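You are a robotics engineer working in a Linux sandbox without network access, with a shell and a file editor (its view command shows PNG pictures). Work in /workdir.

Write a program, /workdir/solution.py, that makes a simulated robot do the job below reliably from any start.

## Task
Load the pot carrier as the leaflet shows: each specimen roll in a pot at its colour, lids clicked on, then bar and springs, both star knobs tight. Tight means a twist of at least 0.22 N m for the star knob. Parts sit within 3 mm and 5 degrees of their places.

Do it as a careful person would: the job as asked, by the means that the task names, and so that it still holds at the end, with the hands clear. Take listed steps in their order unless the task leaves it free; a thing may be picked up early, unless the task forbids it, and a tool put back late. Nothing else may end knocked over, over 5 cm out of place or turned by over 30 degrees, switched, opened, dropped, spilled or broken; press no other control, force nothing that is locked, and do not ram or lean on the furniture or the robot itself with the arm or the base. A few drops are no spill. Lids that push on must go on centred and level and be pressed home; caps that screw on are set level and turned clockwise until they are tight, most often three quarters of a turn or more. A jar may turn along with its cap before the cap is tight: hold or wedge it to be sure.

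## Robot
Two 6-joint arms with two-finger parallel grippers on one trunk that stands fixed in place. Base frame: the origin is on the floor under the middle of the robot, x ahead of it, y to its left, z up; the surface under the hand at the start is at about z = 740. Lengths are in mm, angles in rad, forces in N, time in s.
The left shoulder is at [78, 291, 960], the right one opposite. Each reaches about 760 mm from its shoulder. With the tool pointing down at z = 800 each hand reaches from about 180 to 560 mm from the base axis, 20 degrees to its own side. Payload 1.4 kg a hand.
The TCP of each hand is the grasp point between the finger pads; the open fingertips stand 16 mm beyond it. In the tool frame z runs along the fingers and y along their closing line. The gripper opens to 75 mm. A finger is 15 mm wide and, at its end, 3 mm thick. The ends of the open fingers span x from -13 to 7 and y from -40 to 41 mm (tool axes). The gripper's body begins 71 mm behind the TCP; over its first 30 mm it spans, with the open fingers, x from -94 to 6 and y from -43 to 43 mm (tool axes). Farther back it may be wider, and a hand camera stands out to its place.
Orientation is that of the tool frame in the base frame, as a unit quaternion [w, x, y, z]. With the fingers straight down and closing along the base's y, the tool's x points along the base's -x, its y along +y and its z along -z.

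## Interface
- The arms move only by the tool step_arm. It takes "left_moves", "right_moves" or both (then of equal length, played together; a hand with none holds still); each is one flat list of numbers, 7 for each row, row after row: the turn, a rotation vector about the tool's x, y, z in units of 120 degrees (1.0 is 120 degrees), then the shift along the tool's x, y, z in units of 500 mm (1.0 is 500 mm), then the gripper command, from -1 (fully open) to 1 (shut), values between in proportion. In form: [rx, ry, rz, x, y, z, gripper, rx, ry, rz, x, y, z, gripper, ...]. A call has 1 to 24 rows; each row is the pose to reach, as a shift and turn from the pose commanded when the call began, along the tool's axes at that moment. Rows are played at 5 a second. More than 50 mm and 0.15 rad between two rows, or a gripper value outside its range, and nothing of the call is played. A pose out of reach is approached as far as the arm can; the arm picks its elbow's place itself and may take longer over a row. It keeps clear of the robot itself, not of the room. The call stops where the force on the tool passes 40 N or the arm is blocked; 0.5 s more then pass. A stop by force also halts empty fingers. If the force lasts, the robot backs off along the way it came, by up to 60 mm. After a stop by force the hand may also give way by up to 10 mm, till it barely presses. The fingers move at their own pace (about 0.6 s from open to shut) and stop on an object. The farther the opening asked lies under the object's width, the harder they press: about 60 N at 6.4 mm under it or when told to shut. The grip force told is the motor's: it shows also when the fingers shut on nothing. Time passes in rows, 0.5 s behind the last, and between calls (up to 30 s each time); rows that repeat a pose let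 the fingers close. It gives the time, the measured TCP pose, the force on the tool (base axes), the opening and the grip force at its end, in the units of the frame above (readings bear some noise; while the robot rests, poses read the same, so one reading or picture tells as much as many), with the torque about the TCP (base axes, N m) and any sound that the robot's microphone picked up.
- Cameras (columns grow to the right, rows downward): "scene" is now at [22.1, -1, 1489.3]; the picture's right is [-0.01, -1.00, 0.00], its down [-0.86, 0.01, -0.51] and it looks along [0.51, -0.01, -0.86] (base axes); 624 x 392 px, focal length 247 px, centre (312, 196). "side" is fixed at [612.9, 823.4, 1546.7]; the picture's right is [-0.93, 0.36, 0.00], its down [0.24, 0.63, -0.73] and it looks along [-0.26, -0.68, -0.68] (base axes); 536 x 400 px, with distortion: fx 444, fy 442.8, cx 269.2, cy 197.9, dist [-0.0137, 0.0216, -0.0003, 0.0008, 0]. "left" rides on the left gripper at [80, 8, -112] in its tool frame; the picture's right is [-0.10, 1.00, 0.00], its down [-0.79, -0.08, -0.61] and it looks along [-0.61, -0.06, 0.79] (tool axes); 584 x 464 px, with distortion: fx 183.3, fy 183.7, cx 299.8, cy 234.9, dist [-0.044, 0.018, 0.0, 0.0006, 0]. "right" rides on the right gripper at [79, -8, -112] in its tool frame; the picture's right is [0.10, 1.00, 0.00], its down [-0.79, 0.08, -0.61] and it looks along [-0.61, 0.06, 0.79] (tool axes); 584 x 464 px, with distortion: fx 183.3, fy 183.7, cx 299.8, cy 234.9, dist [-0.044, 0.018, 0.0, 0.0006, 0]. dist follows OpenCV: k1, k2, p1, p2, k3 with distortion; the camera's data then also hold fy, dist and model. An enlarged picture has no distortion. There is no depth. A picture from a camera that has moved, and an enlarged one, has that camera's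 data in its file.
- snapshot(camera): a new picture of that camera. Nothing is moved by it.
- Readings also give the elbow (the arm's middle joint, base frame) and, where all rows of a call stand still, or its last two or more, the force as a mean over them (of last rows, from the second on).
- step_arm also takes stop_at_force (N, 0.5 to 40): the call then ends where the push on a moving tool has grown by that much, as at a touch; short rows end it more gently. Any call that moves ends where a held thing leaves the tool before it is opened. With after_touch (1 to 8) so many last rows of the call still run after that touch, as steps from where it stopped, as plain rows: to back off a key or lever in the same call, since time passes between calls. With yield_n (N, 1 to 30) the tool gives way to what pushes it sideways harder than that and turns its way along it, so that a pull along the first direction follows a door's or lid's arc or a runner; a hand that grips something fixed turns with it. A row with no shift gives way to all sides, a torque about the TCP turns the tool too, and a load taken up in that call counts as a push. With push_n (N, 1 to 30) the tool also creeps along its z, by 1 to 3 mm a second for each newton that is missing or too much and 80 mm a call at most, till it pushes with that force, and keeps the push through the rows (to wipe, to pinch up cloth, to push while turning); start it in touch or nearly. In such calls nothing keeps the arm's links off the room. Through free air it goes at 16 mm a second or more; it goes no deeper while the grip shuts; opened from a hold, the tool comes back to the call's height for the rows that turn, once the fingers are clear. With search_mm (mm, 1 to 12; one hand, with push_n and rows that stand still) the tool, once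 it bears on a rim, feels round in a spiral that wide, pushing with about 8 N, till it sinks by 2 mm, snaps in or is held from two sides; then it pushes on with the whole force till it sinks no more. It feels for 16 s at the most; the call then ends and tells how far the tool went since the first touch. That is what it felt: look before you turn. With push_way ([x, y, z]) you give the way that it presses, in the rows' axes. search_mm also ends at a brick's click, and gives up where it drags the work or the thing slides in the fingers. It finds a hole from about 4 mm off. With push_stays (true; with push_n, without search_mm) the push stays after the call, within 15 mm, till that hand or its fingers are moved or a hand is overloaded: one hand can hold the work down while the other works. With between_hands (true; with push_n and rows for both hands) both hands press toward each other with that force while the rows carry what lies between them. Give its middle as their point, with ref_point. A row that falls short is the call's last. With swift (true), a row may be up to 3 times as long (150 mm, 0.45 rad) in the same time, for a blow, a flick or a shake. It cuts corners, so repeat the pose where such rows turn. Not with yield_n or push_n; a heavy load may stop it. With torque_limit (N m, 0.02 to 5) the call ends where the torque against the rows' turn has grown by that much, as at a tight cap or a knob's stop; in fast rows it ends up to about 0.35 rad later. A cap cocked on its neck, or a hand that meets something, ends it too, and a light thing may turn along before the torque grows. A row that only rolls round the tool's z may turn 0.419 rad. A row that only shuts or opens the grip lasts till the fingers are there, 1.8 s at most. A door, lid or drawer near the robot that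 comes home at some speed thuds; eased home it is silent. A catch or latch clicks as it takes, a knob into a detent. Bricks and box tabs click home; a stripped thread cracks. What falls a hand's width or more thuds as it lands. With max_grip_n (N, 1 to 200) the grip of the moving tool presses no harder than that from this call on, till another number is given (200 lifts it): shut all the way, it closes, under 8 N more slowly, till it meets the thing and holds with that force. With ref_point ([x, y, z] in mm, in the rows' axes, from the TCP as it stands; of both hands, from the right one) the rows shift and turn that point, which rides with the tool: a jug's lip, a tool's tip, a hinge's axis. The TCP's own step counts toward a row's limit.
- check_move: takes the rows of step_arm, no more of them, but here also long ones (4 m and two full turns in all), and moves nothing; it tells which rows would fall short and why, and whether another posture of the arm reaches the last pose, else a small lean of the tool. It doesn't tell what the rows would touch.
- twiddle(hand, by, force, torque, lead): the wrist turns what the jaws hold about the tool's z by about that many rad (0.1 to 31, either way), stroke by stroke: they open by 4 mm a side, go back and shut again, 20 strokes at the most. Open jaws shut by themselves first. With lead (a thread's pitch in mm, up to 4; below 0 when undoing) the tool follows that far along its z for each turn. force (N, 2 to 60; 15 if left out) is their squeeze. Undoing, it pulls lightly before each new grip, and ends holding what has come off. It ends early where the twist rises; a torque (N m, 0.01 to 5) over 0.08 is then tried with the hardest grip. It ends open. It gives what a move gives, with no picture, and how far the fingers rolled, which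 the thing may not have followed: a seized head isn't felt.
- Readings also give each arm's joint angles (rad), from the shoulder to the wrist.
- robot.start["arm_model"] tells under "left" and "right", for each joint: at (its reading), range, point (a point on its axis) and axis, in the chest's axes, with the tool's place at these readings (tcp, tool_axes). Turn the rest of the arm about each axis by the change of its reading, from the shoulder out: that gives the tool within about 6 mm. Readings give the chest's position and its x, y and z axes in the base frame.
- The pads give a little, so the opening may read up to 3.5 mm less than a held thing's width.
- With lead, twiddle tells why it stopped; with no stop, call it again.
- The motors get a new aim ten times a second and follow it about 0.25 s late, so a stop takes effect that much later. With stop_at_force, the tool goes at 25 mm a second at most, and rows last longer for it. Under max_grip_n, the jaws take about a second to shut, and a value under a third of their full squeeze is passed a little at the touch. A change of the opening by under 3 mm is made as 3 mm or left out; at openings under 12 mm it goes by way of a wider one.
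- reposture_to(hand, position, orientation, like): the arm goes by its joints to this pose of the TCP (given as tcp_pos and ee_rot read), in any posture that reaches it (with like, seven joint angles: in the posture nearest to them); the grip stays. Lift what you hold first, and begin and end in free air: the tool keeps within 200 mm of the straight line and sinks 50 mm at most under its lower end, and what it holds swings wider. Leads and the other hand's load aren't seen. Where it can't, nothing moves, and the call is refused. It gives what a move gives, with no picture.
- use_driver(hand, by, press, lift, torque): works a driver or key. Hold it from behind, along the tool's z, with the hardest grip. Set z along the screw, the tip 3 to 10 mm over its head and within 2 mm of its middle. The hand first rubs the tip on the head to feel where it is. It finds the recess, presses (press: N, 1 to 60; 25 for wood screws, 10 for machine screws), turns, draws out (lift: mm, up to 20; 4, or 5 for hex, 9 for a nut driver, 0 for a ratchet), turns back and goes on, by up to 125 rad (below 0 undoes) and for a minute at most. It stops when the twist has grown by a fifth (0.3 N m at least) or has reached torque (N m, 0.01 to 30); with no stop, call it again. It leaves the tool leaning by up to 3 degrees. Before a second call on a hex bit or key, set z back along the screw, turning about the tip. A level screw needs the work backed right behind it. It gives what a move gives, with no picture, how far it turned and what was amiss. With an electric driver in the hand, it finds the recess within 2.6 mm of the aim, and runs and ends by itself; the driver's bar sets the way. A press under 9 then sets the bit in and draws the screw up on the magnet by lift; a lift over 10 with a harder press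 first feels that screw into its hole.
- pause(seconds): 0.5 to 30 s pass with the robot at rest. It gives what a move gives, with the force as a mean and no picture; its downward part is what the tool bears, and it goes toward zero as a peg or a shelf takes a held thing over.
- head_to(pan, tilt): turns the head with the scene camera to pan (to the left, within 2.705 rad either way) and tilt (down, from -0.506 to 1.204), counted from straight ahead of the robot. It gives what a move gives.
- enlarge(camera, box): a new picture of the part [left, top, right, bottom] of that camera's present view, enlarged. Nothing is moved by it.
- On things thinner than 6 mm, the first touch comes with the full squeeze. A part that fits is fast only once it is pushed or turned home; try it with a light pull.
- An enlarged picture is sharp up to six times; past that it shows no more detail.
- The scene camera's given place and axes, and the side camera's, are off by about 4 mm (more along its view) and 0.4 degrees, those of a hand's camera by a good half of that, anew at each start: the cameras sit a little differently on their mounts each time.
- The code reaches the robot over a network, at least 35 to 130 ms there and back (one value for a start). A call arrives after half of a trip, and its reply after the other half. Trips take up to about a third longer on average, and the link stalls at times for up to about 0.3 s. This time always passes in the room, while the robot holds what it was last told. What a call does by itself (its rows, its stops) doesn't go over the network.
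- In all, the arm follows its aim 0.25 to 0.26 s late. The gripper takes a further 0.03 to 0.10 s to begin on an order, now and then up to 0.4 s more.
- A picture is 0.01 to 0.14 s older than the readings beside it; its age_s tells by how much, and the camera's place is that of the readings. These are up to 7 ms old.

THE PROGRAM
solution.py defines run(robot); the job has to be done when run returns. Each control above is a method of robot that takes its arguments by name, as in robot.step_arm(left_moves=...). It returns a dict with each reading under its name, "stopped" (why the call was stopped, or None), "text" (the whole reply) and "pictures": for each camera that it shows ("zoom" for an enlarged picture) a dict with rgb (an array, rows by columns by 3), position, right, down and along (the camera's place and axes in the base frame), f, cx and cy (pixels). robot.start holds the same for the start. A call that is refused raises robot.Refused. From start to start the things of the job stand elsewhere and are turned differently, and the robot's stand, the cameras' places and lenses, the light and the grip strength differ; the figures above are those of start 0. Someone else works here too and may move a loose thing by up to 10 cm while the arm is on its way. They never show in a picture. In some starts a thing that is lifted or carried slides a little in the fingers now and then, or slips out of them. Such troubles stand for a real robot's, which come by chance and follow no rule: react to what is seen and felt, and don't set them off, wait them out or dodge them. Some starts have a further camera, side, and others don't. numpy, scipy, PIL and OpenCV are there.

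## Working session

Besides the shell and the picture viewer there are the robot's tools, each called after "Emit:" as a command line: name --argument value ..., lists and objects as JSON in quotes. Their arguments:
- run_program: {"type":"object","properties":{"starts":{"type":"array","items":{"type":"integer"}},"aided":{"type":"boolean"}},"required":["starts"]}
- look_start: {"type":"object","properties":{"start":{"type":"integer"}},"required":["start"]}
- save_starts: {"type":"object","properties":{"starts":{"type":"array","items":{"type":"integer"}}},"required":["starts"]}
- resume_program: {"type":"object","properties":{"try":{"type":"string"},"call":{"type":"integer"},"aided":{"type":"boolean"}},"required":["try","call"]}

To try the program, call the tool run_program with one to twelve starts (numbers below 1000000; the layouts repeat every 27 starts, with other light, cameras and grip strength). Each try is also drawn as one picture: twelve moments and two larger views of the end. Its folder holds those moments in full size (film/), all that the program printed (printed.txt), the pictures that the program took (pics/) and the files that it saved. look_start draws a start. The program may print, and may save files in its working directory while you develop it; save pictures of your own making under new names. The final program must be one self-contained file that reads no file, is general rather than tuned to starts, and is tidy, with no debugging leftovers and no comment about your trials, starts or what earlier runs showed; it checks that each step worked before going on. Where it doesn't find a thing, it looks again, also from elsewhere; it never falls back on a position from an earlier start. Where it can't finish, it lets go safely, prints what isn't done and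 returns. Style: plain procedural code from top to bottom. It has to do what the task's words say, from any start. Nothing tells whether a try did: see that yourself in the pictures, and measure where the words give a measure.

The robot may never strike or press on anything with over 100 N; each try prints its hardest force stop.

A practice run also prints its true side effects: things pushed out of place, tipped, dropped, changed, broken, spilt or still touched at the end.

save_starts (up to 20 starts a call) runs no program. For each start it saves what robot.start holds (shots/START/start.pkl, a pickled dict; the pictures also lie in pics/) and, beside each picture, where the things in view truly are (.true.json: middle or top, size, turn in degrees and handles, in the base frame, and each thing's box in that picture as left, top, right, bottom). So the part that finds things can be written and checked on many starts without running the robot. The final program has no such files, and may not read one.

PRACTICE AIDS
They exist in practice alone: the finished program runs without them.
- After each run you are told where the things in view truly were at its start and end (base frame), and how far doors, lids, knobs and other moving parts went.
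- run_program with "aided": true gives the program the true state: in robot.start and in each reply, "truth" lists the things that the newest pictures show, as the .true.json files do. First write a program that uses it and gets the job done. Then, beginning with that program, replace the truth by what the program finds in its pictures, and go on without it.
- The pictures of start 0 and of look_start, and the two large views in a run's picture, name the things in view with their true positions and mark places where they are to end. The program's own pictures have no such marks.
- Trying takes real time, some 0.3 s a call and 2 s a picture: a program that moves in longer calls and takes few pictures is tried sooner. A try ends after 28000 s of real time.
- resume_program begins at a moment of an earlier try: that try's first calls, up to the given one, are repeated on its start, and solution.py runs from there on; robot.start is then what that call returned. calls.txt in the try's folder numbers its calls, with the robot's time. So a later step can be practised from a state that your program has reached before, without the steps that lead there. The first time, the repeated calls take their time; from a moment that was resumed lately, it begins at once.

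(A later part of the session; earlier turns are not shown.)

```bash
cd /workdir && cat src/e_plan.py
```

```text
# ----------------------------------------------------------------------------
# Planning: which hand takes a part how, and by which way it travels
# ----------------------------------------------------------------------------

MARGINS = (2, 4.5, 8, 14)  # clearances (mm) that are told apart
CROWDING = (np.inf, 3.0, 1.0, 0.3, 12.0)  # price of coming nearer than each; the last is for touching clutter
PAD = 10.0  # parts are held this far beyond the TCP
BACK_OFF = 42.0  # the open hand comes and goes by this much along its fingers
GRIP = {  # height of the pads on the part, opening of the hand, squeeze (N), mass (kg)
    "pot": (62.0, 60.0, 45, 0.16), "roll": (55.0, 46.0, 15, 0.005), "lid": (10.5, 67.0, 30, 0.02),
    "spring": (12.0, 32.0, 15, 0.008), "knob": (18.5, 50.0, 50, 0.015), "bar": (10.0, 40.0, 60, 0.38),
}
OUTWARD, ANY_LEAN = range(0, 80, 5), range(-50, 80, 5)  # degrees by which the fingers may lean away from the robot
FINGERTIP = block((-7, 6), (-3, 3), [16.5])
KEEP_OUT = ((-200, -434, 0), (164, 434, 124))  # the robot keeps its hands this far off its own platform

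failed_grips = {}  # per part: the hands and leans with which taking it went wrong


def note_clutter(heights):
    """Keep a map of foreign things for each margin; what has not been seen may hide something as high as a pot."""
    fine = cv2.resize(np.nan_to_num(heights, nan=SIZE["pot"][1]).astype(np.uint8), None, fx=CELL, fy=CELL, interpolation=cv2.INTER_NEAREST)
    room["clutter"] = np.array([np.zeros_like(fine)] + [cv2.dilate(fine, np.ones((2 * int(margin) + 5,) * 2, np.uint8))
                                                        for margin in MARGINS[1:]] + [cv2.dilate(fine, np.ones((5, 5), np.uint8))])


def relief(*without):
    """Height maps (1 mm cells) of all that stands on the bench, one for each margin."""
    maps = room["clutter"].copy()
    solids = [(shift(z=TABLE), KEEP_OUT)]
    solids += [(where(name), solid) for name in things if name not in without and things[name]["parent"] not in SIDE
               for solid in things[name]["solids"]]
    for layer, margin in zip(maps, MARGINS):
        drawn = np.zeros_like(layer)
        for corners in sorted((apply(frame, corners_of(solid, margin)) for frame, solid in solids), key=lambda c: c[:, 2].max()):
            hull = cv2.convexHull((8 * (corners[:, :2] - BENCH[0, 0]))[:, ::-1].round().astype(np.int32))
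            cv2.fillConvexPoly(drawn, hull, int(np.clip(round(corners[:, 2].max() - TABLE), 0, 255)), shift=3)
        np.maximum(layer, drawn, out=layer)
    return maps


def skin(low, high, spacing):
    """Points on the faces of a box."""
    points = block(*[np.linspace(a, b, int(np.ceil((b - a) / spacing)) + 1) for a, b in zip(low, high)])
    return points[np.any(np.isclose(points, low) | np.isclose(points, high), 1)]


def hand_points(hand, opening):
    """Points on the fingers, and on the body, wrist and camera of a hand, in its tool frame."""
    finger = []
    for z in (16, 11, 6, 0, -7, -14, -22, -30, -38, -46, -52, -62):
        low, high, thick = (np.interp(-z, -FINGER[:, 0], FINGER[:, column]) for column in (1, 2, 3))
        ring = skin((low, 0, z - 1), (high, thick, z + 1), 7 if z > -25 else 11)
        finger.append(ring[np.isclose(ring[:, 2], z + 1) & (np.isclose(ring[:, 0], low) | np.isclose(ring[:, 0], high)
                                                            | np.isclose(ring[:, 1], 0) | np.isclose(ring[:, 1], thick))] - UP)
    finger = np.vstack(finger) + [0, opening / 2, 0]
    lens = np.array([89, 9 * SIDE[hand], -127])
    wrist = np.vstack([circle(radius, z, -44, count=14) for radius, z in ((33, -100), (33, -120), (50, -140), (55, -166), (45, -195))])
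    stalk = np.vstack([skin(place - 9, place + 9, 18) for place in np.linspace([-5, 0, -135], lens, 6)])
    body = np.vstack([skin((-96, -45, -88), (8, 45, -60), 14), skin(lens - 19, lens + 19, 10), stalk, wrist])
    return np.vstack([finger, finger * [1, -1, 1], body])


def held_points(hand):
    """Points on whatever a hand holds, in its tool frame."""
    points = [np.zeros((0, 3))]
    for name, thing in things.items():
        if thing["parent"] == hand and thing["kind"] in SIZE:
            radius, height = SIZE[thing["kind"]]
            rings = [(r, z) for r in np.arange(radius, 0, -7) for z in (0, height)] + [(radius, z) for z in np.arange(10, height, 10)]
            surface = (skin(*thing["solids"][0], 7) if thing["kind"] == "bar"
                       else np.vstack([circle(r, z, count=int(r) + 1) for r, z in rings]))
            points.append(apply(inverse(where(hand)) @ where(name), surface))
    return np.vstack(points)


def cells_under(maps, points):
    """Where these points lie in a flattened height map."""
    rows, columns = (np.clip(points[..., axis] - BENCH[0, 0, axis] + 0.5, 0, maps.shape[axis + 1] - 1).astype(np.int32) for axis in (0, 1))
    return rows * maps.shape[2] + columns


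def crowding(maps, tools, points):
    """For each tool pose, the price of how near these points on the tool come to other things."""
    tools, price = np.asarray(tools, np.float32), np.zeros(len(tools))
    placed = points.astype(np.float32) @ tools[:, :3, :3].transpose(0, 2, 1) + tools[:, None, :3, 3]
    cells = cells_under(maps, placed)
    for layer, charge in zip(maps, CROWDING):
        hit = np.any(layer.ravel()[cells] > np.minimum(placed[..., 2] - TABLE, 255), 1)
        price[hit] = np.maximum(price[hit], charge)
    return price


def elbow_room(hand, tools):
    """How much nearer (mm) the hand and its camera may come to the arm's own shoulder in these poses."""
    places = tools[..., :2, :] @ [[0, 89], [0, 0], [0, -127], [1, 1]] - shoulder(hand)[:2, None]
    return np.min(np.linalg.norm(places, axis=-2) - (148, 108))


def strain(hand, tool):
    """Price of a tool pose for the arm: it rises towards the joint stops, the stretched arm and the shoulder."""
    q = joints_for(hand, tool)
    spare = -1 if q is None else joint_room(q - value((hand, "offset")))
    if spare < 0.04 or q[2] < STRAIGHT + 0.16 or elbow_room(hand, tool) < 10:
        return np.inf
    return 4 * max(0.3 - spare, 0) + 4 * max(STRAIGHT + 0.65 - q[2], 0)


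def pinch(point, yaw, lean, cant=0.0):
    """The tool pose that has this point between its pads."""
    return hand_pose(point, yaw, lean, cant) @ shift(z=-PAD)


def grip_prices(hand, maps, tools, opening, rise):
    """Price of coming to each of these poses along the fingers and of leaving it upwards (or the reverse)."""
    ways = np.array([[tool, tool @ shift(z=-BACK_OFF / 3), tool @ shift(z=-BACK_OFF / 1.5), tool @ shift(z=-BACK_OFF),
                      shift(z=rise / 2) @ tool, shift(z=rise) @ tool] for tool in tools])
    price = np.array([strain(hand, way[0]) for way in ways], float)
    for index in np.flatnonzero(np.isfinite(price)):
        price[index] = max(price[index], strain(hand, ways[index, 3]), strain(hand, ways[index, 5]))
    points = hand_points(hand, opening)
    for stage in range(ways.shape[1]):
        alive = np.flatnonzero(np.isfinite(price))
        if len(alive):
            price[alive] += crowding(maps, ways[alive, stage], points) * (0.5 if stage == 0 else 0.15)
    return price


def grip_pose(kind, frame, yaw, lean):
    """The tool pose for holding a round part: the fingers close square to its axis, and their tips stay off the bench."""
    if abs(frame[2, 2]) < 0.95:
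        yaw += wrap(2 * (np.arctan2(frame[1, 2], frame[0, 2]) - yaw)) / 2
    tool = pinch(apply(frame, [0, 0, GRIP[kind][0]]), yaw, lean)
    return shift(z=max(TABLE + 2.5 - apply(tool, FINGERTIP)[:, 2].min(), 0)) @ tool


def grips_at(maps, kind, frame, rise, hands=tuple(SIDE), leans=OUTWARD):
    """The ways to hold a round part in a pose: per hand and angle of the part in it, the least price, its yaw and its lean."""
    options, axis = {}, frame[:3, 2]
    for hand in hands:
        ahead = bearing(hand, frame[:3, 3])
        yaws = ahead + np.radians(np.arange(-108, 109, 12)) if abs(axis[2]) > 0.95 else np.arctan2(axis[1], axis[0]) + np.array([0, np.pi])
        for lean in np.radians(leans):
            prices = grip_prices(hand, maps, [grip_pose(kind, frame, yaw, lean) for yaw in yaws], GRIP[kind][1], rise)
            for yaw, price in zip(yaws, prices + 0.25 * wrap(yaws - ahead) ** 2 + 0.8 * lean**2):
                tilt = np.arctan2(axis @ turn(2, yaw)[:, 0], axis[2]) if axis[2] < 0.95 else 0
                key = hand, 5 * round(np.degrees(wrap(lean + tilt)) / 5)
                if price < options.get(key, (np.inf,))[0]:
                    options[key] = price, yaw, lean
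    return options


def cheapest(options):
    return min(options.values(), default=(np.inf,))[0]


def best_carry(taking, leaving):
    """The cheapest (price, hand, yaw and lean for taking, yaw and the part's tilt for leaving) that suits both ends."""
    both = [(price + leaving[hand, angle][0], hand, (yaw, lean), (leaving[hand, angle][1], angle - np.degrees(leaving[hand, angle][2])))
            for (hand, angle), (price, yaw, lean) in taking.items() if (hand, angle) in leaving]
    return min(both, default=(np.inf, None, None, None))


def stopovers(maps, kind, hands):
    """A few places among the parts, handy for these hands, with room to set down one more."""
    space = 4 * cv2.distanceTransform((maps[1:].max(0)[::4, ::4] == 0).astype(np.uint8), cv2.DIST_L2, 5)
    places, chosen = apply(where("carrier"), block(range(-390, 391, 30), range(-180, 61, 30), [0])), []
    free = sample_at(space, (places[:, 1::-1] - BENCH[0, 0, ::-1]) / 4)
    awkward = [sum((distance_from(hand, place) - 400) ** 2 for hand in hands) ** 0.5 for place in places] - 3 * np.minimum(free, 70)
    for index in np.argsort(awkward):
        if free[index] > SIZE[kind][0] + 16 and all(np.linalg.norm(places[index] - other) > 55 for other in chosen):
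            chosen.append(places[index])
    return chosen[:6]


def plan_carry(name, goal, rise):
    """How to take a round part towards its goal: price, hand, yaw and lean, and a pose to set it down in on the way (or None)."""
    kind, maps, fallen = things[name]["kind"], relief(name), tilt_of(name) > 18
    leans = ANY_LEAN if fallen else OUTWARD
    taking = {key: (price + 1.5 * sum(hand == key[0] and abs(lean - other) < 0.15 for hand, other in failed_grips.get(name, [])), yaw, lean)
              for key, (price, yaw, lean) in grips_at(maps, kind, where(name), 12, leans=leans).items()}
    leaving = {key: (price + 12 * max(lean - 0.65, 0), yaw, lean)  # at a great lean the camera sees little of the goal
               for key, (price, yaw, lean) in grips_at(maps, kind, pose(position=goal), rise).items()}
    plans = [(*best_carry(taking, leaving)[:3], None)]
    if taking and leaving and plans[0][0] > cheapest(taking) + cheapest(leaving) + 3.5:
        hands = {min(taking, key=taking.get)[0], min(leaving, key=leaving.get)[0]}
        for place in stopovers(maps, kind, hands):
            standing = grips_at(maps, kind, resting(kind, place), 12, hands, leans)
            stops = [(standing, best_carry(standing, leaving)[0])]
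            for yaw in bearing(min(hands), place) + np.radians(range(0, 360, 90) if fallen else []):
                lying = grips_at(maps, kind, resting(kind, place, yaw, 90), 12, hands, leans)
                stops.append((lying, min(best_carry(lying, leaving)[0], best_carry(lying, standing)[0] + stops[0][1] + 2) + 2))
            for options, onward in stops:
                price, hand, take, leave = best_carry(taking, options)
                plans.append((price + onward + 2, hand, take, leave and resting(kind, place, *leave)))
    return min(plans, key=lambda plan: plan[0])


def lifted(hand, tool, rise, back=0.0):
    """Joint angles for a tool pose raised, and drawn in towards the shoulder by at least this much, to stay in reach."""
    inward = unit((shoulder(hand) - tool[:3, 3])[:2])
    for distance in np.arange(back, 260, 10):
        moved = shift(*(distance * inward), rise) @ tool
        if np.isfinite(strain(hand, moved)):
            return joints_for(hand, moved)
    return None


def between(first, second, step):
    """Joint angles on the straight way from first to second, about step mm apart at the hand."""
    count = int(np.ceil(np.linalg.norm((second - first) * [520, 480, 400, 280, 250, 200]) / step)) + 1
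    return np.linspace(first, second, count + 1)[1:]


def plan_way(hand, start, goal, opening):
    """The corners, in joint angles, of a low way between two poses that keeps the hand and its load clear."""
    maps, points = relief(), np.vstack([hand_points(hand, opening), held_points(hand)])
    ends = [tool_pose(hand, q) for q in (start, goal)]
    best = np.inf, None
    least = min(end[2, 3] for end in ends)
    if not arms[hand]["load"]:  # an empty hand passes over any part, wherever that may have got to
        least = max(least, TABLE + 95 - min((points @ end[2, :3]).min() for end in ends))
    for back, level in itertools.product((0, 70, 140), np.arange(least, max(least + 1, 1140), 18)):
        corners = [q if level <= end[2, 3] and not back else lifted(hand, end, max(level - end[2, 3], 0), back)
                   for q, end in zip((start, goal), ends)]
        if any(corner is None for corner in corners):
            continue
        corners = [start, *corners, goal]
        price = level / 2000 + back / 500
        for number in (1, 0, 2):
            if price < best[0]:
                way = np.array([tool_pose(hand, q) for q in between(corners[number], corners[number + 1], 9)])
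                from_ends = np.min([np.linalg.norm(way[:, :3, 3] - end[:3, 3], axis=1) for end in ends], 0)
                charge = np.minimum(crowding(maps, way, points), 100) * np.clip(from_ends / 30, 0.02, 1)
                price += charge.max() * (4 if number == 1 else 1) + 50 * (elbow_room(hand, way) < 0)
        best = min(best, (price, corners), key=lambda way: way[0])
    return best


def plan_low_way(hand, goal):
    """Tool poses that carry a load round other things rather than over them, so that it has not far to fall; or None."""
    start, maps = where(hand), relief()
    points, ends = np.vstack([hand_points(hand, arms[hand]["opening"]), held_points(hand)]), np.array([start[:2, 3], goal[:2, 3]])
    first, last = (turn(2, -bearing(hand, end[:3, 3])) @ end[:3, :3] for end in (start, goal))
    twist, tools = vector_of(first.T @ last), []
    places = np.vstack([ends, block(*[np.arange(low - 150, high + 150, 10) for low, high in np.sort(ends, 0).T])])
    for place in places:
        distances = np.linalg.norm(place - ends, axis=1) + 1e-6
        tool = pose(turn(2, bearing(hand, place)) @ first @ rotation_of(twist * distances[0] / distances.sum()), [*place, 0])
        placed, layer = apply(tool, points), maps[np.searchsorted((10, 20, 35), distances.min())]
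        tools.append(shift(z=TABLE + np.max(np.maximum(layer.ravel()[cells_under(maps, placed)], 14) - placed[:, 2])) @ tool)
    levels, depth = np.array(tools)[:, 2, 3], (places - where("carrier")[:2, 3]) @ where("carrier")[:2, 1]
    prices = 1 + (levels - levels.min()) / 10 + 8 * (depth < BENCH_FRONT + 15) + [strain(hand, tool) for tool in tools]
    pairs = KDTree(places).query_pairs(23, output_type="ndarray")
    costs = (np.linalg.norm(places[pairs[:, 0]] - places[pairs[:, 1]], axis=1) + 0.1) * prices[pairs].mean(1)
    totals, onward = dijkstra(csr_matrix((costs, pairs.T), shape=(len(places),) * 2), False, 1, True)
    if not np.isfinite(totals[0]):
        return None
    nodes = [0]
    while nodes[-1] != 1:
        nodes.append(onward[nodes[-1]])
    run = np.r_[0, np.cumsum(np.linalg.norm(np.diff(places[nodes], axis=0), axis=1))]
    needed = np.maximum(levels[nodes], np.r_[start[2, 3], np.zeros(len(nodes) - 2), goal[2, 3]])
    eased = np.max(needed - 1.5 * np.maximum(np.abs(run[:, None] - run) - 24, 0), 1)
    corners = [start, *[shift(z=level - levels[node]) @ tools[node] for node, level in zip(nodes, eased)], goal]
    way = [tool for pair in zip(corners, corners[1:]) for tool in poses_between(*pair, 12, 0.08)]
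    return [*way, goal] if all(np.isfinite(strain(hand, tool)) for tool in way[1:]) else None


def touch_options(maps, point, hands=tuple(SIDE), swings=(0,)):
    """Prices, hands and tool poses for putting the shut fingertips on a point from above."""
    options = []
    for hand in hands:
        tools = []
        for swing, tilt, roll in np.radians(block(swings, range(0, 71, 5), range(-135, 136, 45))):
            rotation = turn(2, bearing(hand, point) + swing) @ turn(1, -tilt) @ POINT_DOWN @ turn(2, roll)
            share = np.exp(-2 * (FINGERTIP - FINGERTIP.mean(0)) @ rotation[2])
            tools.append(pose(rotation, point - rotation @ (share @ FINGERTIP / share.sum())))
        prices = grip_prices(hand, maps, [shift(z=3) @ tool for tool in tools], 0, 20)
        options += [(price, hand, tool) for price, tool in zip(prices, tools) if np.isfinite(price)]
    return options


def plan_drag(name, limit):
    """How to draw a lid to where it can be taken: the hand, its pose on the lid, and the shift; None if no way is under a price."""
    maps, start = relief(name), where(name)[:3, 3]
    hand = nearer_hand(start)
    inward = np.r_[unit((shoulder(hand) - start)[:2]), 0]
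    touches = touch_options(maps, start + 10 * inward + SIZE["lid"][1] * UP, [hand], range(-60, 61, 15))
    touches = sorted(touches, key=lambda option: option[0])[:12]
    rim, fingers, best = circle(SIZE["lid"][0], 1), hand_points(hand, 0), (limit - 2, None)
    for angle, length in itertools.product(np.radians(sorted(range(-120, 121, 20), key=abs)), (40, 70, 100, 130, 170)):
        way = np.outer(np.linspace(0.2, 1, 5), length * turn(2, angle) @ inward)
        price = 0.3 * abs(angle) + length / 200 + crowding(maps, [shift(*(start + step)) for step in way], rim).max()
        if touches and price < best[0]:
            moving = [touch + crowding(maps, [shift(*step) @ tool for step in way], fingers).max() + strain(hand, shift(*way[-1]) @ tool)
                      for touch, _, tool in touches]
            price += min(moving) + cheapest(grips_at(maps, "lid", on_bench(start + way[-1]), 12, [hand], range(10, 41, 5)))
            best = min(best, (price, (hand, touches[np.argmin(moving)][2], way[-1])), key=lambda plan: plan[0])
    if DEBUG: log('   drag plan', best[0], len(touches), best[1] and (best[1][2], np.degrees(joints_for(hand, best[1][1])).round()))
    return best[1]


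def bar_grip(flip, lean):
    """The tool pose for taking the lying bar; its far finger keeps to the middle of the gap before the carrier."""
    frame = where("bar")
    frame = frame if frame[:3, 0] @ where("carrier")[:3, 0] > 0 else frame @ pose(turn(2, np.pi))
    gap = solid_distance(things["carrier"]["solids"][-1], apply(inverse(where("carrier")), frame[:3, 3])) - SIZE["bar"][0]
    aside = max(GRIP["bar"][1] / 2 - SIZE["bar"][0] - max(gap - 3, 3) / 2, 0)
    return frame @ pinch([0, -aside, GRIP["bar"][0]], flip, lean)


def over_posts(height, cant, flip):
    """A pose of the bar on the posts' line, its top rolled towards the robot."""
    return where("carrier") @ shift(z=height) @ pose(turn(0, cant) @ turn(2, flip))


def plan_bar():
    """The hand, the way round and the lean by which the bar gets over the posts with the least cant."""
    lying, bare, best = relief("bar"), relief("bar"), (np.inf, None)
    for layer, margin in zip(lying, MARGINS):
        layer[layer <= PLATE_TOP + margin + 1] = 0
    cants = np.radians(np.arange(0, 13))
    for hand, flip, lean in itertools.product(SIDE, (0, np.pi), np.radians(np.arange(-28, 45, 4))):
        grip = pinch(GRIP["bar"][0] * UP, 0, lean)
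        taking = grip_prices(hand, lying, [bar_grip(flip, lean)], GRIP["bar"][1], 12)[0]
        leaving = grip_prices(hand, bare, [over_posts(BAR_SEAT, cant, flip) @ grip for cant in cants], GRIP["bar"][1], POST_TOP + 4 - BAR_SEAT)
        price = taking + leaving + 30 * cants + 2 * lean**2
        best = min(best, (price.min(), (hand, flip, lean, cants[price.argmin()])), key=lambda plan: plan[0])
    if DEBUG: log('bar plan', round(best[0], 2), best[1] and (best[1][0], np.degrees(best[1][1:])))
    require(best[1], "the bar is out of reach")
    return best[1]


def easy_run(prices, limit):
    """The first and the last index of the run of prices under a limit that holds the lowest."""
    first = last = prices.argmin()
    while first > 0 and prices[first - 1] < limit:
        first -= 1
    while last < len(prices) - 1 and prices[last + 1] < limit:
        last += 1
    return first, last


def plan_strokes(name):
    """The hand and the lean that can turn a knob on its post farthest, and the least and the greatest yaw."""
    maps, point, plans = relief(name), where(name)[:3, 3] + GRIP["knob"][0] * UP, []
    for hand, lean in itertools.product(SIDE, np.radians(np.arange(0, 66, 5))):
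        yaws = bearing(hand, point) + np.radians(np.arange(-108, 109, 9))
        prices = grip_prices(hand, maps, [pinch(point, yaw, lean) for yaw in yaws], GRIP["knob"][1], 8)
        if np.isfinite(prices.min()):
            first, last = easy_run(prices, max(prices.min() + 0.7, 1.2))
            plans.append((prices.min() + lean - (yaws[last] - yaws[first]), hand, lean, yaws[first], yaws[last]))
    require(plans, f"the {name} is out of reach")
    if DEBUG: log('stroke plan', round(min(plans)[0], 2), min(plans)[1], np.degrees(min(plans)[2:]))
    return min(plans)[1:]
```

```bash
cd /workdir && cat src/d_search.py
```

```text
# ----------------------------------------------------------------------------
# Searching the bench for parts whose place is not known
# ----------------------------------------------------------------------------

CELL = 3.0
BENCH = np.stack(np.meshgrid(np.arange(0, 1050, CELL), np.arange(-810, 930, CELL), indexing="ij"), -1)
SPOT = {"pot": (20, 79), "lid": (27, 10), "roll": (17, 35), "spring": (9, 10), "knob": (17, 20)}  # radius, height
FILL = {"pot": 0.55, "lid": 0.3, "roll": 0.15, "spring": 0.1, "knob": 0.5}  # least strength of the channel inside the outline
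PROOF = {"carrier": 0.87, "bar": 0.7, "pot": 0.8, "lid": 0.75, "roll": 0.55, "spring": 0.9, "knob": 0.89}  # least share of it found
BENCH_FRONT = -235.0  # nearer to the robot than this, counted from the carrier, the pictures show the floor

room = {}  # heights of the things on the bench that are not parts of the job


def from_above(views, name, height):
    """A channel of these pictures, laid out on the bench's grid at a height over it; NaN where none shows it."""
    cells = np.dstack([BENCH, np.full(BENCH.shape[:2], TABLE + height)])
    total, weight = np.zeros(BENCH.shape[:2]), np.zeros(BENCH.shape[:2])
    for view in views:
        local = apply(inverse(camera_frame(view)[0]), cells)
        pixels = to_pixels(view, local)
        sharpness = view["focal"][0] / np.maximum(local[..., 2], 45)
        seen = in_picture(view, pixels) & (local[..., 2] > 45) & (sharpness > 0.2) & (sample_at(robot_mask(view), pixels) == 0)
        total += seen * sharpness**4 * sample_at(channel(view, name), pixels)
        weight += seen * sharpness**4
    return np.where(weight > 0, total / np.maximum(weight, 1e-9), np.nan).astype(np.float32)


def spots(views, name, radius, height, least, near=(0, 0), reach=np.inf):
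    """Places within reach of another where a channel shows a patch of about this radius, the clearest first."""
    image = from_above(views, name, height)
    known = np.isfinite(image).astype(np.float32)
    inner, outer = (cv2.GaussianBlur(np.nan_to_num(image), (0, 0), width * radius / CELL)
                    / np.maximum(cv2.GaussianBlur(known, (0, 0), width * radius / CELL), 0.01) for width in (0.55, 1.3))
    strength = (inner - outer) * known
    peaks = (strength > least) & (strength == cv2.dilate(strength, np.ones((5, 5)))) & (np.linalg.norm(BENCH - near[:2], axis=-1) < reach)
    return BENCH[peaks][np.argsort(-strength[peaks])]


def carrier_guesses(views):
    """Poses and label colours for which three or four coloured patches stand in a row like the labels."""
    patches = [(colour, place) for colour in COLOURS for place in spots(views, colour, 10, PLATE_TOP, 0.03)[:20]]
    guesses = []
    for (_, first), (_, second) in itertools.permutations(patches, 2):
        span, along = np.linalg.norm(second - first), unit(second - first)
        steps = round(span / 72)
        if steps not in (2, 3) or abs(span - 72 * steps) > 9 or along[0] * first[1] - along[1] * first[0] < 0:
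            continue
        for start in range(4 - steps):
            slots = (first + second) / 2 + np.outer(np.arange(4) - start - steps / 2, 72 * along)
            nearest = [min((np.linalg.norm(place - slot), colour) for colour, place in patches) for slot in slots]
            colours = [colour if miss < 9 else None for miss, colour in nearest]
            absent = [colour for colour in COLOURS if colour not in colours]
            if len(absent) == colours.count(None) < 2:
                frame = on_bench(slots.mean(0), np.arctan2(along[1], along[0])) @ shift(y=-LABEL_Y)
                guesses.append((len(absent), frame, [colour or absent[0] for colour in colours]))
    return [guess[1:] for guess in sorted(guesses, key=lambda guess: guess[0])[:12]]


def bar_guesses(views):
    """The poses at which a red strip as long as the bar stands out most."""
    image = np.nan_to_num(from_above(views, "red", 10))
    offsets = np.stack(np.meshgrid(*[np.arange(-68, 69) * CELL] * 2, indexing="ij"), -1)
    best = []
    for yaw in np.radians(np.arange(-180, 0, 2)):
        along, across = np.abs(offsets @ turn(2, yaw)[:2, :2]).transpose(2, 0, 1)
        inside, around = (along < 182) & (across < 14), (along < 200) & (across < 30)
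        kernel = (inside / inside.sum() - 0.7 * (around & ~inside) / (around & ~inside).sum()).astype(np.float32)
        strength = cv2.filter2D(np.minimum(image, 0.35), -1, kernel, borderType=cv2.BORDER_CONSTANT)
        best.append((strength.max(), on_bench(BENCH.reshape(-1, 2)[strength.argmax()], yaw)))
    return [(frame, ()) for _, frame in sorted(best, key=lambda entry: -entry[0])[:2]]


def colour_at(view, pixels):
    """The strength and the name of the colour that shows most at these pixels."""
    return max((np.percentile(sample_at(channel(view, colour), pixels), 70), colour) for colour in COLOURS)


def slide_to_fit(view, name, spread):
    """Slide a part over the bench to where its first outline fits a picture best; returns that fit's score and pose."""
    for line in visible_outlines(view, [name])[:1]:
        if len(line["depth"]) > 0.5 * line["total"]:
            slope = line["slopes"].mean(0)[:2].T
            move, score = best_move(view, line, slope @ slope.T * spread**2)
            inside = (line["pixels"] + line["pixels"].mean(0)) / 2 + move
            score *= min(1.0, 0.55 + 0.5 * len(line["depth"]) / line["total"])
            filling, least = (line["shape"]["channel"], FILL[things[name]["kind"]]) if line["shape"]["sign"] else ("strange", 0.3)
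            score *= min(1.0, np.median(sample_at(channel(view, filling), inside)) / least)
            if things[name]["kind"] == "roll":
                outside = line["pixels"] + move + line["normals"] * (3 + 6 * view["focal"][0] / line["depth"].mean())
                score -= 0.5 * np.mean(sample_at(channel(view, "busy"), outside) > 0.22)
                score *= colour_at(view, inside)[1] in things[name]["colours"]
            return score, shift(*np.linalg.solve(slope, move)) @ where(name)
    return 0.0, where(name)


def mark_strange(view):
    """Give a picture a channel for all that is neither plain bench nor a known part."""
    known, camera = np.zeros(view["size"][::-1], np.uint8), inverse(camera_frame(view)[0])
    for name in things:
        for solid in things[name]["solids"]:
            paint(known, view, apply(camera @ where(name), corners_of(solid, 3)))
    view["channels"]["strange"] = np.clip(np.maximum(channel(view, "busy"), channel(view, "dark")), 0, 0.5) * (known == 0)


def best_views(views, place, count):
    """The pictures that show a place largest and are not hidden there."""
    ranked = []
    for number, view in enumerate(views):
        local = apply(inverse(camera_frame(view)[0]), [place])
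        pixels, sharpness = to_pixels(view, local), view["focal"][0] / max(local[0, 2], 45)
        if local[0, 2] > 45 and in_picture(view, pixels).all() and sample_at(robot_mask(view), pixels)[0] == 0:
            ranked.append((sharpness * (1 if in_picture(view, pixels, 35 * sharpness).all() else 0.5), number))
    return [views[number] for _, number in sorted(ranked, reverse=True)[:count]]


def part_guesses(views, name, near, spread, tilt):
    """The poses at which the outline of a round part at this tilt fits best, with a liking for those near a place."""
    kind, scored = things[name]["kind"], []
    if tilt == 0:
        places = spots(views, things[name]["shapes"][0]["channel"], *SPOT[kind], 0.03, near, 1.7 * spread)[:40]
    else:
        places = spots(views, "strange" if kind == "pot" else things[name]["shapes"][0]["channel"], 1.3 * SIZE[kind][0], SIZE[kind][0], 0.03, near, 1.7 * spread)
        places = [place for place in places if not in_clutter(place)][:12]
    for place in places:
        for view, yaw in itertools.product(best_views(views, [*place, TABLE + 20], 2), np.radians(range(0, 360, 15) if tilt % 180 else [0])):
            put(name, None, resting(kind, place, yaw, tilt), np.zeros(6))
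            if stands_free(name):
                score, frame = slide_to_fit(view, name, 6 if tilt == 0 else 0.5 * SIZE[kind][0])
                scored.append((score - 0.4 * max(np.linalg.norm(place - near[:2]) / spread - 1, 0) - 0.25 * in_clutter(place), frame))
    scored.sort(key=lambda entry: -entry[0])
    if DEBUG: VERBOSE and log('  guesses', name, tilt, [(round(float(s), 2), f[:2, 3].round().tolist()) for s, f in scored[:8]])
    return [(frame, things[name]["colours"]) for score, frame in scored[:10 if tilt % 180 else 4] if score > (0.3 if tilt else 0.44)]


def try_guess(views, name):
    """Fit a part to the pictures; returns the share of its main outline that is found, and the evidence of all its outlines."""
    unsettle(name, 5)
    views = best_views(views, middle_of(name), 3) if things[name]["kind"] in SPOT else views
    shares = np.reshape([fit_view(view, [name])[name] for view in views], (-1, 2))
    evidence = sum((line["good"].sum() - 0.4 * len(line["good"])) / line["total"] for view in views for line in view["lines"])
    return shares.prod(1).sum() / max(shares[:, 0].sum(), 0.6), evidence


def search(views, name, kind, colours=(), near=None):
    """Look for a part in these pictures; it joins the known things if it is found. Near a given place it may have fallen over."""
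    for view in views:
        mark_strange(view)
    add_thing(name, kind, np.eye(4), colours)
    if kind not in SPOT:
        guesses = carrier_guesses(views) if kind == "carrier" else bar_guesses(views)
    elif near is None:
        guesses = part_guesses(views, name, where("carrier")[:3, 3], 480, 0)
    else:
        guesses = [guess for tilt in TILTS[kind] for guess in part_guesses(views, name, near, 220, tilt)]
    before, fits = (belief["mean"].copy(), belief["cov"].copy()), []
    for frame, labels in guesses:
        add_thing(name, kind, frame, labels)
        share, evidence = try_guess(views, name)
        if DEBUG: VERBOSE and log('  share', name, round(share, 2), round(evidence, 2), where(name)[:3, 3], where(name)[:3, 2])
        if share > PROOF[kind] * (1 if frame[2, 2] > 0.9 else 0.75) and stands_free(name):
            if near is None:
                return True
            fits.append((evidence + 0.2 * (frame[2, 2] > 0.9), things[name], belief["mean"], belief["cov"]))
        belief["mean"], belief["cov"] = before[0].copy(), before[1].copy()
    if fits:
        _, things[name], belief["mean"], belief["cov"] = max(fits, key=lambda fit: fit[0])
    else:
        del things[name]
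    return bool(fits)


def stands_free(name):
    """Whether a part is within the arms' range and does not stand inside another."""
    kind = things[name]["kind"]
    place = where(name)[:3, 3] if kind == "carrier" else middle_of(name)
    return (distance_from(nearer_hand(place), place) < 820
            and all(solid_distance(solid, apply(inverse(where(other)), place)) > 0.4 * SIZE[kind][0]
                    for other in things if other != name for solid in things[other]["solids"]))


def in_clutter(place):
    """Whether a place was taken by something foreign when all the parts were last accounted for."""
    return "foreign" in room and room["foreign"][tuple(((place - BENCH[0, 0]) / CELL).astype(int))] > 0


def map_clutter(views):
    """Heights that anything other than the job's parts can have, from where the bench does not look plain; NaN where unseen."""
    image = from_above(views, "busy", 0)
    eye, own = camera_frame(views[0])[0][:3, 3], np.zeros(image.shape, np.uint8)
    for name in things:
        for solid in things[name]["solids"]:
            corners = apply(where(name), corners_of(solid, 9))
            shadow = eye[:2] + (corners[:, :2] - eye[:2]) * (eye[2] - TABLE) / np.maximum(eye[2] - corners[:, 2:], 20)
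            cv2.fillConvexPoly(own, cv2.convexHull(((shadow - BENCH[0, 0]) / CELL)[:, ::-1].round().astype(np.int32)), 1)
    depth = (BENCH - where("carrier")[:2, 3]) @ where("carrier")[:2, 1]
    busy = ((np.nan_to_num(image) > 0.33) & (own == 0) & (depth > BENCH_FRONT)).astype(np.uint8)
    _, labels, stats, _ = cv2.connectedComponentsWithStats(busy)
    solid = ((stats[:, cv2.CC_STAT_AREA] > 30)[labels] & (busy > 0)).astype(np.uint8)
    solid = cv2.morphologyEx(solid, cv2.MORPH_CLOSE, cv2.getStructuringElement(cv2.MORPH_ELLIPSE, (25, 25)))
    solid = cv2.morphologyEx(solid, cv2.MORPH_OPEN, np.ones((4, 4)))
    heights, standing = np.zeros(image.shape), solid > 0
    for height in range(10, int(min(251, eye[2] - TABLE - 30)), 10):
        heights[standing] = height
        shadow = eye[:2] + (BENCH - eye[:2]) * (eye[2] - TABLE) / (eye[2] - TABLE - height)
        standing &= sample_at(solid, ((shadow - BENCH[0, 0]) / CELL)[..., ::-1]) > 0
    return np.where(np.isfinite(image) & (np.linalg.norm(BENCH - eye[:2], axis=-1) < 1.5 * (eye[2] - TABLE)), heights, np.nan)
```

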